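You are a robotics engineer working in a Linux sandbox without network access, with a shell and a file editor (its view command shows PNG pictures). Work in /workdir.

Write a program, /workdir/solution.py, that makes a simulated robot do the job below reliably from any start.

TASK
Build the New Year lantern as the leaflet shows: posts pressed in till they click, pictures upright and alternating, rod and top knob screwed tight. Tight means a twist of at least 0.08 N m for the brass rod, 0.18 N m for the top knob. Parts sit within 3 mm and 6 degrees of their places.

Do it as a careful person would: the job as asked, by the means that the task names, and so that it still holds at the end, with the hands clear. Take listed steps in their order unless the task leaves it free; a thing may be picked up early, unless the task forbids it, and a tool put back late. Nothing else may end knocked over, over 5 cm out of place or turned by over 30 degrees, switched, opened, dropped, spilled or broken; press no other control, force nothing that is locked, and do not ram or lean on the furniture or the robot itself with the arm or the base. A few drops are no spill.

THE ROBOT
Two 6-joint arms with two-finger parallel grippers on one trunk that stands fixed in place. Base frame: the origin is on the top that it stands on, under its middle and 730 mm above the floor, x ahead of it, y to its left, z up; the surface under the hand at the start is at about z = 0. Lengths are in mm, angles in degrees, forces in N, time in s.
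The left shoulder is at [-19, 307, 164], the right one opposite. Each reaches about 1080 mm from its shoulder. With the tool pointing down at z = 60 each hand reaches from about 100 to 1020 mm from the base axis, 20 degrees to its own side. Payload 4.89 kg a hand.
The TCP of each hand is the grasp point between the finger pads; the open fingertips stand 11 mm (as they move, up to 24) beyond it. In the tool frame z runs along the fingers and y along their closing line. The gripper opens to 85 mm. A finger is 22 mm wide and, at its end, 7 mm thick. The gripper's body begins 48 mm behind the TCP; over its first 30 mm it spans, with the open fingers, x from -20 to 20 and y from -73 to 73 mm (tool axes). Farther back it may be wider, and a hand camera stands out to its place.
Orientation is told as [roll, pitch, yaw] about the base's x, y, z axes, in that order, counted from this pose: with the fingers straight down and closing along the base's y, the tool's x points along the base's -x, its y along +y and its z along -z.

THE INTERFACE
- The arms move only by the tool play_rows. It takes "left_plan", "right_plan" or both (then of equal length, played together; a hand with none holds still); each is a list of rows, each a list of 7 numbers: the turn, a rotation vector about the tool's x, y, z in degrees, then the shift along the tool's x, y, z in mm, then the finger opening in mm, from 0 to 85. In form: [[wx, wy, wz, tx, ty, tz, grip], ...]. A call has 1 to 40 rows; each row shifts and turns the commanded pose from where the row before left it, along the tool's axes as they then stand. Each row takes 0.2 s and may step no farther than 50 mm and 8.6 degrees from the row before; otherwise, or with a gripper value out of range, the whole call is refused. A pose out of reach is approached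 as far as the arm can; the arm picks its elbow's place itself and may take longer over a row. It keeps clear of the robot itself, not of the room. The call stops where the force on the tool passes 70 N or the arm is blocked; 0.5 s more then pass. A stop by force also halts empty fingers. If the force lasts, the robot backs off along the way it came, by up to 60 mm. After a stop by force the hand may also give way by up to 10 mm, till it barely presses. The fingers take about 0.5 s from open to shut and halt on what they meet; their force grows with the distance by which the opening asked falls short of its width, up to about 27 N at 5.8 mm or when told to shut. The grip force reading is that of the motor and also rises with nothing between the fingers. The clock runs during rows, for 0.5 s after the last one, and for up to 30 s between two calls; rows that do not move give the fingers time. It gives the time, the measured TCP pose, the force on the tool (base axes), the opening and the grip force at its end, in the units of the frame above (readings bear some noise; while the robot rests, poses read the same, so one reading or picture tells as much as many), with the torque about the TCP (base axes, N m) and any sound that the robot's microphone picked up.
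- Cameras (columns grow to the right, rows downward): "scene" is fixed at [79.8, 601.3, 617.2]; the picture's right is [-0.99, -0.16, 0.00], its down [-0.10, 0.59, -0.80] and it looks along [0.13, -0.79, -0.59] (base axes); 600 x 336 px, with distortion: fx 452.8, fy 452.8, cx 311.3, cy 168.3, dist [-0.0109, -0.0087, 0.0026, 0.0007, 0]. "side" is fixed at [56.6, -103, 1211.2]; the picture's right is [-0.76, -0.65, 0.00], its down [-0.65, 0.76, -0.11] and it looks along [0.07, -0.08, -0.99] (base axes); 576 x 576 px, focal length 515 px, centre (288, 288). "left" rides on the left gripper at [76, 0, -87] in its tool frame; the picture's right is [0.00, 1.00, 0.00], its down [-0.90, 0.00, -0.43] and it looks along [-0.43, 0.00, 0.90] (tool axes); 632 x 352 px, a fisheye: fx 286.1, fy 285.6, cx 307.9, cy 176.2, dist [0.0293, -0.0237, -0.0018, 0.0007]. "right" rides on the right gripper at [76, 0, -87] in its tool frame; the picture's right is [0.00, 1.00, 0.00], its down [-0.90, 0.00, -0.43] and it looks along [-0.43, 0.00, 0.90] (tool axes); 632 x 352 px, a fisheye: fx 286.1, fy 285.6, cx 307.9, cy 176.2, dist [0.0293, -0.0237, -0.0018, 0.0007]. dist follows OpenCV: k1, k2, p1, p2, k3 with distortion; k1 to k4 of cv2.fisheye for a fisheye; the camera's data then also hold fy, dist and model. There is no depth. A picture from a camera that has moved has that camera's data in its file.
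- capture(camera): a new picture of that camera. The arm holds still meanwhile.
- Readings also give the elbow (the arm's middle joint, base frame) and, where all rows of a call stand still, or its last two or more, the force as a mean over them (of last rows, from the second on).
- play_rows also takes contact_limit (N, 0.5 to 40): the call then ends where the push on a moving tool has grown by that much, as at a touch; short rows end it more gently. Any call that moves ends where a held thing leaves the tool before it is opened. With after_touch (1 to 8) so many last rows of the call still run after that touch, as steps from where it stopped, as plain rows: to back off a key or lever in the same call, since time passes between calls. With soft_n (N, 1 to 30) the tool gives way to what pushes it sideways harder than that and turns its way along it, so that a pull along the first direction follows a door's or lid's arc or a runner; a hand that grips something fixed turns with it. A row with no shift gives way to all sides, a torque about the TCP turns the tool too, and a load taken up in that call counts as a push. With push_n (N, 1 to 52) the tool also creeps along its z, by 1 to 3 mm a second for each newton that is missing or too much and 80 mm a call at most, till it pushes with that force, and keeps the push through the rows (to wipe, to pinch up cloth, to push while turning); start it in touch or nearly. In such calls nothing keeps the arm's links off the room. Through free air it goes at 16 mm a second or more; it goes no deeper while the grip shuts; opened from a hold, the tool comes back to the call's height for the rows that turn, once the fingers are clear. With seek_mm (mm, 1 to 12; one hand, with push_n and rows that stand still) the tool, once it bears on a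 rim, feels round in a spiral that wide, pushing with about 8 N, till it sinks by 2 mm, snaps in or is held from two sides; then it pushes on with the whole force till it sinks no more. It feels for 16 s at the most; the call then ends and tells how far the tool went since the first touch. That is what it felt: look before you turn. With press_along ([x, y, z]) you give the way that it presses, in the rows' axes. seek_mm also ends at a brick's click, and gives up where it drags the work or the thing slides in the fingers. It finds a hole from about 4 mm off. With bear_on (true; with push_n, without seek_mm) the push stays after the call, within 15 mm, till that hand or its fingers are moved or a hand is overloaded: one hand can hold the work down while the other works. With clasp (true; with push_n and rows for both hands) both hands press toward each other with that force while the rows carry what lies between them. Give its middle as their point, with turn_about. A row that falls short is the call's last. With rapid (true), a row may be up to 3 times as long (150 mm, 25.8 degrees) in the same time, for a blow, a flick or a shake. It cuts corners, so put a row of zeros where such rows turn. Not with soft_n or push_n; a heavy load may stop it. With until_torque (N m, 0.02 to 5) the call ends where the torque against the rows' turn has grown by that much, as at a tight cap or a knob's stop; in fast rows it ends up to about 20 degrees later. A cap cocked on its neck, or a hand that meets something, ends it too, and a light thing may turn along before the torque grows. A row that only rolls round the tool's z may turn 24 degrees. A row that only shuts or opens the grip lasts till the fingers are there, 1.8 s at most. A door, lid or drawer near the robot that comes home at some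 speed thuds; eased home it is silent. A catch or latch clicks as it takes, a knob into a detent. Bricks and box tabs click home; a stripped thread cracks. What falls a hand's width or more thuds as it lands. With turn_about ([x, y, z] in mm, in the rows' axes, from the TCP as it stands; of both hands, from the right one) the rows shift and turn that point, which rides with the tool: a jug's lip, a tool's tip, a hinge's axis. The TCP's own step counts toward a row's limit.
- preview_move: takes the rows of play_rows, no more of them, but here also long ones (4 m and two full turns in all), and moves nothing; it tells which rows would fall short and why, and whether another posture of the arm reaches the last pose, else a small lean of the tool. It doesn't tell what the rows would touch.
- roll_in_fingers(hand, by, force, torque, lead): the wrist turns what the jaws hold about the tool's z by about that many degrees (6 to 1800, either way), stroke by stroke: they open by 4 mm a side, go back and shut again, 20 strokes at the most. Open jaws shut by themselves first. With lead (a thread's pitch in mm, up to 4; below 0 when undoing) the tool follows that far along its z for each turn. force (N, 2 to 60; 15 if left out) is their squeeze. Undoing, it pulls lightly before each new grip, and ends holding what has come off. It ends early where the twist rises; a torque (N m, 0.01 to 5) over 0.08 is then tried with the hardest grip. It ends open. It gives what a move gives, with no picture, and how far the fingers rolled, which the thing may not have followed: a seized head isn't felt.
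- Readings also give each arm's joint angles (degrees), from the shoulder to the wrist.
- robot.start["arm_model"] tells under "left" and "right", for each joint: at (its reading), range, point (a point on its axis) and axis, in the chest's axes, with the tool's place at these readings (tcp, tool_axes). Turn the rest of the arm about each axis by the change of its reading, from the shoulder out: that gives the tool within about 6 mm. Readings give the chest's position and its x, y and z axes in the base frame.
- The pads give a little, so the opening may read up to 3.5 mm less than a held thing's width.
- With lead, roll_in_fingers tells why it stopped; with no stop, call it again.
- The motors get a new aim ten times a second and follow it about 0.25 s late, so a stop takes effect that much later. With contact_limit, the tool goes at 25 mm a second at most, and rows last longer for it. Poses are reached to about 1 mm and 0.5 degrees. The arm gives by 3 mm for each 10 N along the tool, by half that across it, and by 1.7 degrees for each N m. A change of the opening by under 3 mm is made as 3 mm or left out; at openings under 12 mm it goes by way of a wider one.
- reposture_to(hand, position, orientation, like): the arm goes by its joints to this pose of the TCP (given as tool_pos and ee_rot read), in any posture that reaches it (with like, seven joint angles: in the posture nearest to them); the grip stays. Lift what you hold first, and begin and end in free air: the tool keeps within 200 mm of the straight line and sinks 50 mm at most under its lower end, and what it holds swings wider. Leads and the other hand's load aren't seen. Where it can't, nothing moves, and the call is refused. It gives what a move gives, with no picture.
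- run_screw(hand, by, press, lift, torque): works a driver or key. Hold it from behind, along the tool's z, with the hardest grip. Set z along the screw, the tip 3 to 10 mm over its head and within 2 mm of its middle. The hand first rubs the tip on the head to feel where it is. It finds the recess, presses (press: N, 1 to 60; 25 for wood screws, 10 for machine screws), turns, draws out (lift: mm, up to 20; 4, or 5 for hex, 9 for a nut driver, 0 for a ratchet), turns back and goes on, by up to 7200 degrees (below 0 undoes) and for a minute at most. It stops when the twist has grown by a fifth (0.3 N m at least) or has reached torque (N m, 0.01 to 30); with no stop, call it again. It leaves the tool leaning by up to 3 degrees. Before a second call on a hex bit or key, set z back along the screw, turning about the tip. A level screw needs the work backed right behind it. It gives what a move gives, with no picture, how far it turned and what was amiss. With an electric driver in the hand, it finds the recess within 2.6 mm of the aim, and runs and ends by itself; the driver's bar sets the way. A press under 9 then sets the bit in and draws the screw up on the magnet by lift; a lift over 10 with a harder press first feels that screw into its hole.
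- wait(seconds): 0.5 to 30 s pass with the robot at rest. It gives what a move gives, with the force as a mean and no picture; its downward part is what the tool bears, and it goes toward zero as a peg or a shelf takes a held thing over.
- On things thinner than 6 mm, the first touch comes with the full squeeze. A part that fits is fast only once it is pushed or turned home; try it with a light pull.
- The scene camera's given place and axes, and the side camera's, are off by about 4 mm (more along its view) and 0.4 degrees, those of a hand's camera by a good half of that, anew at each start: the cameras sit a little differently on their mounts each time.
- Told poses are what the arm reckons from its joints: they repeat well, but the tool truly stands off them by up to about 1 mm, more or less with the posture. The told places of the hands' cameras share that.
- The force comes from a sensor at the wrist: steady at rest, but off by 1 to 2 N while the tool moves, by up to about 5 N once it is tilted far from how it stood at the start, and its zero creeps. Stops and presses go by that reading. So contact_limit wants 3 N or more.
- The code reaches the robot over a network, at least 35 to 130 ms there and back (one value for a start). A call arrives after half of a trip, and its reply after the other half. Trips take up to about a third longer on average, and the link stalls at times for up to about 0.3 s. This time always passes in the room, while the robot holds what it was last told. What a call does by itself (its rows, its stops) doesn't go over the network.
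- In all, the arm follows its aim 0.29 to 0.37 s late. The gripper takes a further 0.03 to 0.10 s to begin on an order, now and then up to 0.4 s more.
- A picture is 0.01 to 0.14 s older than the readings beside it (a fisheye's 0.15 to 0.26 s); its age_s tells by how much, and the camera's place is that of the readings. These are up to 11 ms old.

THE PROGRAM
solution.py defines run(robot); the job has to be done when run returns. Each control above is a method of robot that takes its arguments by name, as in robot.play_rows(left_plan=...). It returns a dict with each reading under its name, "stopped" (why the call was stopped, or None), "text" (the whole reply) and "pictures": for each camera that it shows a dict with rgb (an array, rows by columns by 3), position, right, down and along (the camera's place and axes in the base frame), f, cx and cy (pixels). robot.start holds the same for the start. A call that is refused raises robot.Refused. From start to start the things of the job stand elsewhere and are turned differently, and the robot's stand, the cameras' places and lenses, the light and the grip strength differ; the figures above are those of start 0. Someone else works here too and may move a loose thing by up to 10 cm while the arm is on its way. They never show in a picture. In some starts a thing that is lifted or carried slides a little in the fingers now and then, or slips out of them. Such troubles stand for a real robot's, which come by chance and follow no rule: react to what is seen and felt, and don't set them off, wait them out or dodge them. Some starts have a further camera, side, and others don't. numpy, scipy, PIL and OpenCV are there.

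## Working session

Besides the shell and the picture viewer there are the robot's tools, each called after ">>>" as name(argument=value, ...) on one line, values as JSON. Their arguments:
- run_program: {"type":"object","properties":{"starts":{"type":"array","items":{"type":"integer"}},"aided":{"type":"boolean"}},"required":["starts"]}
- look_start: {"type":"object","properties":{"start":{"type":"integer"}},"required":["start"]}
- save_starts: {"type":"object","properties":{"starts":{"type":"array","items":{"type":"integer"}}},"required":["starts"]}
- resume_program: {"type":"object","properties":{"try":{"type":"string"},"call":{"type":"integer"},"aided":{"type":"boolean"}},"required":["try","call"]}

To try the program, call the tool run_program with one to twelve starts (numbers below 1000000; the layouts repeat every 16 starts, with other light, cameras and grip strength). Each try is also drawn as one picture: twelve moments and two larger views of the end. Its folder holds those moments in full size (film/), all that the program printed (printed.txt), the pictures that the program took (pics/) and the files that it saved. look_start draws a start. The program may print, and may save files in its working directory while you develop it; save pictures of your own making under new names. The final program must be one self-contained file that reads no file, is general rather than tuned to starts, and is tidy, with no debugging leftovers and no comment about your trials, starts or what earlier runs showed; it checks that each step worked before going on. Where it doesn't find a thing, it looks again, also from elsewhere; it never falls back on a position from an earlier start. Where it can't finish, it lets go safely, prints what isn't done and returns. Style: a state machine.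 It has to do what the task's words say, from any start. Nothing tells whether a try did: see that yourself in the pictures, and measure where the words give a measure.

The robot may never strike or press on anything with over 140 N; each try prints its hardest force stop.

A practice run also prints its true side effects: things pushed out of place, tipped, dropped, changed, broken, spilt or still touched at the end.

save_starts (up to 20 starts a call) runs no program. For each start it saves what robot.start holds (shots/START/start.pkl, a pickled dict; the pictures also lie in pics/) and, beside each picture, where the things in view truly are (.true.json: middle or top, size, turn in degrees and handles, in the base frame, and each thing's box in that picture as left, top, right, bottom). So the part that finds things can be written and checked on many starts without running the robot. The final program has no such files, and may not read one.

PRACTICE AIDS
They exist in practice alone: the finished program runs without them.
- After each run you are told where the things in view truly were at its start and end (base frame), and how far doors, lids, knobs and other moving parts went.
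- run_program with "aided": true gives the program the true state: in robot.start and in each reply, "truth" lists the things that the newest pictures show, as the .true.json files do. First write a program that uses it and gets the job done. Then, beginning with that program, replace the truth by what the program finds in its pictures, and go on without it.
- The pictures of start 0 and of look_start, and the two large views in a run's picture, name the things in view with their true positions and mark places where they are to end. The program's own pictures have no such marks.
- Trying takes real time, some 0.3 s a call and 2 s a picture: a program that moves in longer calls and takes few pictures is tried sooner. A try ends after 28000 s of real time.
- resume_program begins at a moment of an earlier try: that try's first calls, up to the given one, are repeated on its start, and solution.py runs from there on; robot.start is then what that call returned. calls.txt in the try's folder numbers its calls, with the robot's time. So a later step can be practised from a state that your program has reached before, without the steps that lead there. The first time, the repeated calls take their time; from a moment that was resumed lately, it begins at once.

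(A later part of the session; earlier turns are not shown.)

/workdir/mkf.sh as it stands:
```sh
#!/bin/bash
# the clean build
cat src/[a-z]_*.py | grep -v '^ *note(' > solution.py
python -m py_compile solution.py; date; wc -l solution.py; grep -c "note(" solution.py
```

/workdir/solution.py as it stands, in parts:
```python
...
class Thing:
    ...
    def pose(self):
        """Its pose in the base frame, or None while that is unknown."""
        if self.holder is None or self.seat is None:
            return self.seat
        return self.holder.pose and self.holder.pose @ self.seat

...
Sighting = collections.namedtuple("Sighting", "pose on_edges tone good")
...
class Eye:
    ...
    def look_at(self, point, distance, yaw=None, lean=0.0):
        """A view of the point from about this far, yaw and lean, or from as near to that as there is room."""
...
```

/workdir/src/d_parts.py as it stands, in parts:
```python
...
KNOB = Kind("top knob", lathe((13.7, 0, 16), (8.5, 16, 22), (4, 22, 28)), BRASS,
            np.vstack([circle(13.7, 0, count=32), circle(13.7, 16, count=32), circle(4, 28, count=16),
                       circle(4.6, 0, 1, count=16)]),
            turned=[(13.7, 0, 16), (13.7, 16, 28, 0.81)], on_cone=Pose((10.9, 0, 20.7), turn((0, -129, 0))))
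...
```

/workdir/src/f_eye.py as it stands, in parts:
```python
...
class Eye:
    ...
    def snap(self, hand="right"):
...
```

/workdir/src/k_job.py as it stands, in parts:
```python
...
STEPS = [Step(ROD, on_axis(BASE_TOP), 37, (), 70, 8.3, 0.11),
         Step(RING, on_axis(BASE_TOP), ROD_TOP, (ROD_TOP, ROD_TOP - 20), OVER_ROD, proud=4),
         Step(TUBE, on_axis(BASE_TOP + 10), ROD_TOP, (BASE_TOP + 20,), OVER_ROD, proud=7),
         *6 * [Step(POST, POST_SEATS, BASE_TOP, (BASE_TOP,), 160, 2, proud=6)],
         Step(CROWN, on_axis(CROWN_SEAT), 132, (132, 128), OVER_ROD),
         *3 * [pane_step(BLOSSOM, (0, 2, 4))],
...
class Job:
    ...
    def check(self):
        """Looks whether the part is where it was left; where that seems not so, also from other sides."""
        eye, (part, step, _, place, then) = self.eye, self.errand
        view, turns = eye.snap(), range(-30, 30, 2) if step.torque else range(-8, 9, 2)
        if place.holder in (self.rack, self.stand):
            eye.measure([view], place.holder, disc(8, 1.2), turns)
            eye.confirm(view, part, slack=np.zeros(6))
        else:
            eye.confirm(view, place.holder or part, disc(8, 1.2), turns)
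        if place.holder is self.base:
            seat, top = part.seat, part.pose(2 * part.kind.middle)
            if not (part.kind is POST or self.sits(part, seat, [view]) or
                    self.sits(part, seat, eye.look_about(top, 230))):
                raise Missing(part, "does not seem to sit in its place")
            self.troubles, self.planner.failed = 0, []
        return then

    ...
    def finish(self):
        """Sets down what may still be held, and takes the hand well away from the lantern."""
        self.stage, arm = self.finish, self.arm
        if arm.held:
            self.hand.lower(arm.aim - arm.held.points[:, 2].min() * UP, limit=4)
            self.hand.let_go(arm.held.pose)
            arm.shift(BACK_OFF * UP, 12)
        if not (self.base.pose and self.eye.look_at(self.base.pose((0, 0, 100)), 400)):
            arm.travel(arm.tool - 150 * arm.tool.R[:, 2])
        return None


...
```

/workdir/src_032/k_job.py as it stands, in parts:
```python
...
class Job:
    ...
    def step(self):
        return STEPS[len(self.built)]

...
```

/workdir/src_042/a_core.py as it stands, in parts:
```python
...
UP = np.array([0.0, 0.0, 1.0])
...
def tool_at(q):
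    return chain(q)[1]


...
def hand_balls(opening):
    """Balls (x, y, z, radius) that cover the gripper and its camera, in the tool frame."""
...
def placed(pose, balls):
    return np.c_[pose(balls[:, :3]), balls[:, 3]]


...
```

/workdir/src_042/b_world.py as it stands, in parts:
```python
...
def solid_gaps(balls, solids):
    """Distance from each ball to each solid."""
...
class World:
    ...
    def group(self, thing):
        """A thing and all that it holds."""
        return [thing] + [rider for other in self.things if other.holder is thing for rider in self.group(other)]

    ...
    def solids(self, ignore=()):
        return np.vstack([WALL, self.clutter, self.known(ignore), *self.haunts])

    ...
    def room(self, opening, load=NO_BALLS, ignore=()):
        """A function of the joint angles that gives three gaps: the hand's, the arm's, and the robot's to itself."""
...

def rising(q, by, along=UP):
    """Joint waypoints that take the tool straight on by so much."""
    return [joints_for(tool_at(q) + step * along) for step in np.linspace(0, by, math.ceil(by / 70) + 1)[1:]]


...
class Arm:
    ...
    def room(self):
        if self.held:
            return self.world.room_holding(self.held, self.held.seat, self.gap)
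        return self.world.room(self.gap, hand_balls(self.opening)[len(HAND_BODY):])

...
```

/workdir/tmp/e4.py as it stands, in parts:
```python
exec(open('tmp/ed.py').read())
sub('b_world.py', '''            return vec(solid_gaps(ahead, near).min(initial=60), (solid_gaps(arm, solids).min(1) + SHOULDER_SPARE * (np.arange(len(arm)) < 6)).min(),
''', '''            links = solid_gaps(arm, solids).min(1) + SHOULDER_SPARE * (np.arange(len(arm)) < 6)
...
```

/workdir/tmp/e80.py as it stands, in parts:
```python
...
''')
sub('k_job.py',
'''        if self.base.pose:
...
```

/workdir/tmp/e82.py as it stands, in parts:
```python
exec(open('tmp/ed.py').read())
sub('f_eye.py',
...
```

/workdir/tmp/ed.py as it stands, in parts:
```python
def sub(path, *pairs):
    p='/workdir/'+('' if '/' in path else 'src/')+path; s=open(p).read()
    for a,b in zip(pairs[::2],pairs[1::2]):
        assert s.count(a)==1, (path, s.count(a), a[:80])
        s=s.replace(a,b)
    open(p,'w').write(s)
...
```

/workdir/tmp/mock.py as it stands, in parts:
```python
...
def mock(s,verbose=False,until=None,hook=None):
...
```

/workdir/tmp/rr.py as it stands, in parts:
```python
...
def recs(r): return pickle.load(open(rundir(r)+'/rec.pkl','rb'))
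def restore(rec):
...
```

```bash
cd /workdir; cat tmp/o1.txt | tail -4; cat > tmp/e83.py <<'E'
exec(open('tmp/ed.py').read())
sub('k_job.py',
'''        eye, (part, step, _, place, then) = self.eye, self.errand
        view, turns = eye.snap(), range(-30, 30, 2) if step.torque else range(-8, 9, 2)
''','''        eye, (part, step, _, place, then) = self.eye, self.errand
        if place.holder is None and part.kind is KNOB is STEPS[self.built].kind:  # one view can't tell if it stands
            self.missing = part
            return self.search
        view, turns = eye.snap(), range(-30, 30, 2) if step.torque else range(-8, 9, 2)
''')
sub('b_world.py','def rising(q, by, along=UP):','def rising(q, by):','that take the tool straight on by so much','that take the tool straight up by so much','tool_at(q) + step * along)','tool_at(q) + step * UP)')
E
grep -n "rising(" src/*.py; python tmp/e83.py; cat > tmp/t87.py <<'E'
exec(open('/workdir/tmp/rr.py').read())
for r in ('041_start124','041_start126','041_start122','040_start120'):
    job=restore(recs(r)[-1]); arm=job.arm; went=[]
    arm.follow=lambda way: went.append(way) or True
    job.eye.snap=lambda: True
    q0=arm.joints; room=arm.room(); job.finish()
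    way=[q0]+went[-1]; gaps=[room(a+(b-a)*s) for a,b in zip(way,way[1:]) for s in np.linspace(0,1,12)]
    lantern=np.vstack([t.solids() for t in job.world.group(job.base)])
    print(r,len(went),len(way),'end',tool_at(way[-1]).p.round(),'least',np.min(gaps,0).round(1),'end gap to lantern',solid_gaps(placed(tool_at(way[-1]),hand_balls(arm.gap)),lantern).min().round())
E
python tmp/t87.py; head -30 tmp/mock.py; (timeout 280 python tmp/mock.py 12 | tail -3) & (timeout 280 python tmp/mock.py 15 | tail -3); wait
```

```text
040_start116:506 R40 old[1.04 [ 195. -459.] t90 d114] 1.66 q0.77 [ 194. -457.] t120 d124 | 1.22 q0.44 [ 195. -458.] t90 d128 | 1.18 q0.48 [ 193. -465.] t129 d-114 4s
040_start117:383 R2000 old[1.07 [194. 313.] t90 d-49] 1.31 q0.73 [  68. -785.] t0 d0 | 0.83 q0.49 [193. 311.] t8 d-25 | 0.78 q0.52 [205. 299.] t81 d-84 2s
040_start117:391 R40 old[0.26 [204. 291.] t0 d0] -0.12 q0.29 [198. 296.] t51 d52 | -0.14 q0.21 [202. 296.] t129 d-167 | -0.15 q0.23 [205. 291.] t0 d0 4s
040_start117:398 R40 old[1.58 [  69. -786.] t0 d0] 1.97 q0.86 [  69. -786.] t0 d0 | 1.01 q0.37 [  71. -787.] t129 d-26 | 0.98 q0.34 [  68. -784.] t129 d133 4s
src/b_world.py:131:def rising(q, by, along=UP):
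src/b_world.py:152:    options = [[]] + [rising(start, by + max(level, 0)) + rising(goal, by + max(-level, 0))[::-1]
src/b_world.py:154:    options += [rising(start, out) + [tall(start), tall(goal)] + rising(goal, back)[::-1]
041_start124 1 3 end [ 240. -178.  223.] least [  7.1 132.6  80. ] end gap to lantern 82.0
041_start126 1 2 end [ 229. -178.  201.] least [  6.6 122.1  80. ] end gap to lantern 83.0
041_start122 1 2 end [ 318. -587.  374.] least [13.5 57.5 54.6] end gap to lantern 170.0
040_start120 1 2 end [ 359. -243.  374.] least [37.5 77.9 66.8] end gap to lantern 172.0
exec(open('/workdir/tmp/off.py').read())
import traceback
class Mock:
    Refused=KeyError
    def __init__(s,job,q,ql):
        s.job=job; s.q=vec(q); s.tool=tool_at(s.q); s.ql=ql; s.gap=85.; s.t=0; s.calls=0; s.start=job.arm.robot.start; s.width=0; s.worst=vec(99,99,99)
    def reply(s,stopped=None,text=''):
        e=Rotation.from_matrix(s.tool.R@TOOL_DOWN).as_euler('xyz',degrees=True)
        return {'right_tool_pos':s.tool.p,'right_ee_rot':e,'right_joint angles':s.q,'left_joint angles':s.ql,'right_finger_gap':s.gap,'right_contact_force':[0,0,0],'stopped':stopped,'text':text,'t':s.t}
    def play_rows(s,right_plan,**o):
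        s.calls+=1; s.t+=0.5
        for r in right_plan:
            assert norm(r[:3])<=8.6 and norm(r[3:6])<=50,r
            s.tool=s.tool@Pose(r[3:6],turn(r[:3])); s.t+=0.2; q=joints_for(s.tool)
            if q is None: print('   !! unreachable',np.round(s.tool.p))
            else: s.q=q
            if r[6]>s.width: s.width=0
            s.gap=max(r[6],s.width)
        return s.reply(text='heard: snap' if 'contact_limit' in o else '')
    def roll_in_fingers(s,**k):
        s.gap=s.width+8; s.tool=s.tool-8*UP; s.q=joints_for(s.tool); return s.reply('the twist rose to the torque asked for')
def mocked(s):
    job,P=stock(s); m=Mock(job,vec(np.clip(P[0]['q'][0],-160,40),P[-1]['q'][1:]*0+(-5,0,80,75,90,0)),P[-1]['ql']); job.arm.robot=m; job.arm.reply=m.reply(); job.arm.aim=job.arm.tool
    job.eye.snap=lambda *a:1
    job.eye.measure=lambda *a,**k:True
    job.eye.align=lambda views,base: LOG.append(('views',len(views))) or print('  views',len(views))
    f0=job.arm.set_fingers; c0=job.hand.close_on
    def close_on(thing,grip,way): m.next=grip.width; c0(thing,grip,way)
    def set_fingers(o):
        if getattr(m,'next',0): m.width,m.next=m.next,0
Traceback (most recent call last):
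  File "/workdir/tmp/mock.py", line 57, in <module>
    for s in map(int,sys.argv[1:]): cv2.imwrite(f'/workdir/tmp/map{s}.png',mock(s)[1])
                                                                           ~~~~^^^
  File "/workdir/tmp/mock.py", line 39, in mock
    try: state=state()
               ~~~~~^^
  File "/workdir/src/k_job.py", line 277, in clear_rack
    return self.shoulder_gap(self.rack, self.rack.pose) < 5 and self.make_room(self.rack) or self.calibrate
                                                                ~~~~~~~~~~~~~~^^^^^^^^^^^
  File "/workdir/src/k_job.py", line 265, in make_room
    self.hand.tow(holder, tow)
    ~~~~~~~~~~~~~^^^^^^^^^^^^^
  File "/workdir/src/h_hand.py", line 94, in tow
    self.approach(tow.handle, tow.grip, tow.way_in)
    ~~~~~~~~~~~~~^^^^^^^^^^^^^^^^^^^^^^^^^^^^^^^^^^
  File "/workdir/src/h_hand.py", line 41, in approach
    eye.confirm(view, thing.holder, disc(12, 1.5), (-4, -2, 0, 2, 4))
    ~~~~~~~~~~~^^^^^^^^^^^^^^^^^^^^^^^^^^^^^^^^^^^^^^^^^^^^^^^^^^^^^^
  File "/workdir/src/f_eye.py", line 232, in confirm
    if not (seen.good or believed and (seen.tone is None or max(seen.tone, seen.on_edges) > 0.2)):
            ^^^^^^^^^
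AttributeError: 'bool' object has no attribute 'good'
Traceback (most recent call last):
  File "/workdir/tmp/mock.py", line 57, in <module>
    for s in map(int,sys.argv[1:]): cv2.imwrite(f'/workdir/tmp/map{s}.png',mock(s)[1])
                                                                           ~~~~^^^
  File "/workdir/tmp/mock.py", line 39, in mock
    try: state=state()
               ~~~~~^^
  File "/workdir/src/k_job.py", line 277, in clear_rack
    return self.shoulder_gap(self.rack, self.rack.pose) < 5 and self.make_room(self.rack) or self.calibrate
                                                                ~~~~~~~~~~~~~~^^^^^^^^^^^
  File "/workdir/src/k_job.py", line 265, in make_room
    self.hand.tow(holder, tow)
    ~~~~~~~~~~~~~^^^^^^^^^^^^^
  File "/workdir/src/h_hand.py", line 94, in tow
    self.approach(tow.handle, tow.grip, tow.way_in)
    ~~~~~~~~~~~~~^^^^^^^^^^^^^^^^^^^^^^^^^^^^^^^^^^
  File "/workdir/src/h_hand.py", line 41, in approach
    eye.confirm(view, thing.holder, disc(12, 1.5), (-4, -2, 0, 2, 4))
    ~~~~~~~~~~~^^^^^^^^^^^^^^^^^^^^^^^^^^^^^^^^^^^^^^^^^^^^^^^^^^^^^^
  File "/workdir/src/f_eye.py", line 232, in confirm
    if not (seen.good or believed and (seen.tone is None or max(seen.tone, seen.on_edges) > 0.2)):
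            ^^^^^^^^^
AttributeError: 'bool' object has no attribute 'good'
```

```bash
cd /workdir; cat > tmp/e84.py <<'E'
exec(open('tmp/ed.py').read())
sub('k_job.py','''        if not (self.base.pose and self.eye.look_at(self.base.pose((0, 0, 100)), 400)):
''','''        if self.base.pose and not self.eye.look_at(self.base.pose((0, 0, 100)), 400):
''')
sub('tmp/mock.py','job.eye.measure=lambda *a,**k:True','job.eye.sighting=lambda views,members,*a:Sighting(members[0].pose,1,1,True); job.hand.measure_held=lambda *a,**k:None')
E
python tmp/e84.py; (timeout 400 python tmp/mock.py 12 2>&1 | tail -4) & (timeout 400 python tmp/mock.py 15 2>&1 | tail -4); wait; ./mkf.sh; awk 'length>120' solution.py | wc -l; diff tmp/solution_042.py solution.py; cp -r src src_043
```

```text
  File "/workdir/src/k_job.py", line 449, in gauge
    aside = part.kind is KNOB and slid > 5 and self.parking(part)
                                  ^^^^^^^^
TypeError: '>' not supported between instances of 'NoneType' and 'int'
  File "/workdir/src/e_find.py", line 80, in __init__
    self.view, self.eye = view, view.camera.p
                                ^^^^^^^^^^^
AttributeError: 'int' object has no attribute 'camera'
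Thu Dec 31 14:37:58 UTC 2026
2643 solution.py
0
0
343,345c343,345
< def rising(q, by, along=UP):
<     """Joint waypoints that take the tool straight on by so much."""
<     return [joints_for(tool_at(q) + step * along) for step in np.linspace(0, by, math.ceil(by / 70) + 1)[1:]]
---
> def rising(q, by):
>     """Joint waypoints that take the tool straight up by so much."""
>     return [joints_for(tool_at(q) + step * UP) for step in np.linspace(0, by, math.ceil(by / 70) + 1)[1:]]
648,659c648,654
< def flanks(eye, radius, low, high, centre=(0, 0), lighter=0, spacing=4.0):
<     """The two lines along which an upright cylinder's side turns away from the eye."""
<     towards = vec(eye[:2], 0) - vec(centre[:2], 0)
<     spread = math.degrees(math.acos(min(1.0, radius / (norm(towards) + 1e-9))))
<     outs = [heading(bearing(towards) + s * spread) for s in (-1, 1)]
<     return np.vstack([segment(vec(centre[:2], low) + radius * out, vec(centre[:2], high) + radius * out, out,
<                               lighter, spacing) for out in outs])
< 
< 
< def facing(outline, eye, sign=1):
<     """The samples whose outward direction points to the eye's side, or with sign -1 away from it."""
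<     return outline[sign * np.sum((eye - outline[:, :3]) * outline[:, 6:9], 1) > 0]
---
> def flanks(eye, radius, low, high, taper=0.0):
>     """The lines along which the side of a cylinder, or of a cone that tapers upward, turns away from the eye."""
>     cosine = (radius - taper * (eye[2] - low)) / (norm(eye[:2]) + 1e-9)
>     spread = math.degrees(math.acos(np.clip(cosine, -1, 1)))
>     lines = [segment(low * UP + radius * out, high * UP + (radius - taper * (high - low)) * out, out + taper * UP, 0, 4)
>              for out in (heading(bearing(eye) + s * spread) for s in (-1, 1))]
>     return lines if abs(cosine) < 1 else []
854c849
<     def __init__(self, name, blocks, colour, edges, fold=0, turned=()):
---
>     def __init__(self, name, blocks, colour, edges, fold=0, turned=(), on_cone=None):
856c851
<         self.fold, self.turned = fold, turned
---
>         self.fold, self.turned, self.on_cone = fold, turned, on_cone
873a869,870
>         elif self.on_cone and abs(pose.tilt - self.on_cone.tilt) < within:
>             rest = flat(middle, bearing(-pose.R[:, 2])) @ self.on_cone
883c880
<         outline = np.vstack([self.edges] + [flanks(eye, *step) for step in self.turned])
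---
>         outline = np.vstack([self.edges] + [line for step in self.turned for line in flanks(eye, *step)])
929,930c926,929
< KNOB = turned_kind("top knob", BRASS, [(13.7, 0, 16), (8.5, 16, 22), (4, 22, 28)], circle(13.7, 0, count=32),
<                    circle(13.7, 16, count=32), circle(4, 28, count=16), circle(4.6, 0, 1, count=16))
---
> KNOB = Kind("top knob", lathe((13.7, 0, 16), (8.5, 16, 22), (4, 22, 28)), BRASS,
>             np.vstack([circle(13.7, 0, count=32), circle(13.7, 16, count=32), circle(4, 28, count=16),
>                        circle(4.6, 0, 1, count=16)]),
>             turned=[(13.7, 0, 16), (13.7, 16, 28, 0.81)], on_cone=Pose((10.9, 0, 20.7), turn((0, -129, 0))))
1174a1174,1183
> def contour_contrast(view, thing):
>     """How much more of a convex thing's colour lies just within its contour than just outside it."""
>     corners = cv2.convexHull(view.pixels(thing.pose(thing.kind.edges[:, :3])).astype(np.float32))[:, 0]
>     rim = np.vstack([np.linspace(a, b, math.ceil(norm(b - a)), endpoint=False)
>                      for a, b in zip(corners, np.roll(corners, -1, 0))])
>     spots = rim + np.multiply.outer((-1.5, 1.5), unit(rim - rim.mean(0)))
>     within, outside = sample(view.colours, spots) @ thing.kind.colour
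>     return float(np.mean(within - outside))
> 
> 
1176c1185,1188
<     """How much more a pane or a post looks right way round at its pose than the other way, from -1 to 1."""
---
>     """How much more a pane, a post or the knob looks right way round at its pose than otherwise; about -1 to 1."""
>     if thing.kind is KNOB:
>         clear = [view for view in views if in_sight(view, thing.points, blockers).mean() > 0.7]
>         return 4 * np.mean([contour_contrast(view, thing) - 0.5 for view in clear] or 0)
1411c1423,1427
<         if kind.lying and kind is not TUBE:
---
>         if kind is KNOB and found and reach < 100:  # it is so squat that its colour doesn't tell which way it points
>             spot = found[0][1].pose(kind.middle)
>             turned = [flat(spot, yaw) @ rest for rest in (kind.lying, kind.on_cone) for yaw in range(0, 360, 20)]
>             found += [pair for start in [flat(spot)] + turned for pair in rated(start)]
>         elif kind.lying and kind is not TUBE:
2520a2537,2539
>         if place.holder is None and part.kind is KNOB is STEPS[self.built].kind:  # one view can't tell if it stands
>             self.missing = part
>             return self.search
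2618,2619c2637,2638
<         if self.base.pose:
<             self.eye.look_at(self.base.pose((0, 0, 100)), 400)
---
>         if self.base.pose and not self.eye.look_at(self.base.pose((0, 0, 100)), 400):
>             arm.travel(arm.tool - 150 * arm.tool.R[:, 2])
```

```bash
cd /workdir; sed -n 30,60p tmp/mock.py
```

```text
        if getattr(m,'next',0): m.width,m.next=m.next,0
        f0(o)
    job.hand.gauge=lambda p:None; job.hand.measure_held=lambda *a,**k:None; job.hand.close_on=close_on; job.arm.set_fingers=set_fingers
    return job,m
def mock(s,verbose=False,until=None,hook=None):
    job,m=mocked(s)
    state=job.clear_rack; t0=time.process_time(); out=[]; LOG.clear(); base0=job.base.pose; rack0=job.rack.pose; n=0; img=None
    while state and n<400:
        n+=1; t=time.process_time(); name=state.__name__; verbose and print(name,flush=True); r0=job.rack.pose; s0=job.stand.pose
        try: state=state()
        except Trouble as e:
            out.append(f'TROUBLE in {name}: {e}')
            if verbose: traceback.print_exc()
            break
        dt=time.process_time()-t
        if state==job.fetch:
            e=job.errand; out.append(f'{e.part.kind.name[:2]}{e.move.merit*10:.0f}' if e.place.holder is job.base else f'PARK:{e.part.kind.name[:4]}>{e.place.holder.kind.name if e.place.holder else "table"}{e.move.merit*10:.0f}')
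        if job.rack.pose is not r0: out.append(f'rack{np.round(job.rack.pose.gap_to(rack0))}')
        if job.stand.pose is not s0: out.append(f'stand')
        if name=='measure_site': out.append(f'base{np.round(job.base.pose.gap_to(base0))}'); img=mapimg(job,str(s))
        if dt>8: out.append(f'({name} {dt:.0f}s)')
        if hook: state=hook(job,state,m,out) or state
        if until and job.built>=until: break
    if job.astray(): out.append('ASTRAY')
    print(s,f'cpu {time.process_time()-t0:.0f} robot {m.t:.0f} calls {m.calls}',' '.join(out),flush=True)
    return job,(img if img is not None else mapimg(job,str(s)))
if sys.argv[1:] and sys.argv[0].endswith('mock.py'):
    for s in map(int,sys.argv[1:]): cv2.imwrite(f'/workdir/tmp/map{s}.png',mock(s)[1])
```

```bash
cd /workdir; wc -l solution.py; grep -c 'note(' solution.py; python -c "import ast;ast.parse(open('solution.py').read())"; ls runs | tail -5; cp solution.py tmp/solution_043.py
```

```text
2643 solution.py
0
042_start141
042_start142
042_start143
042_start144
042_start145
```

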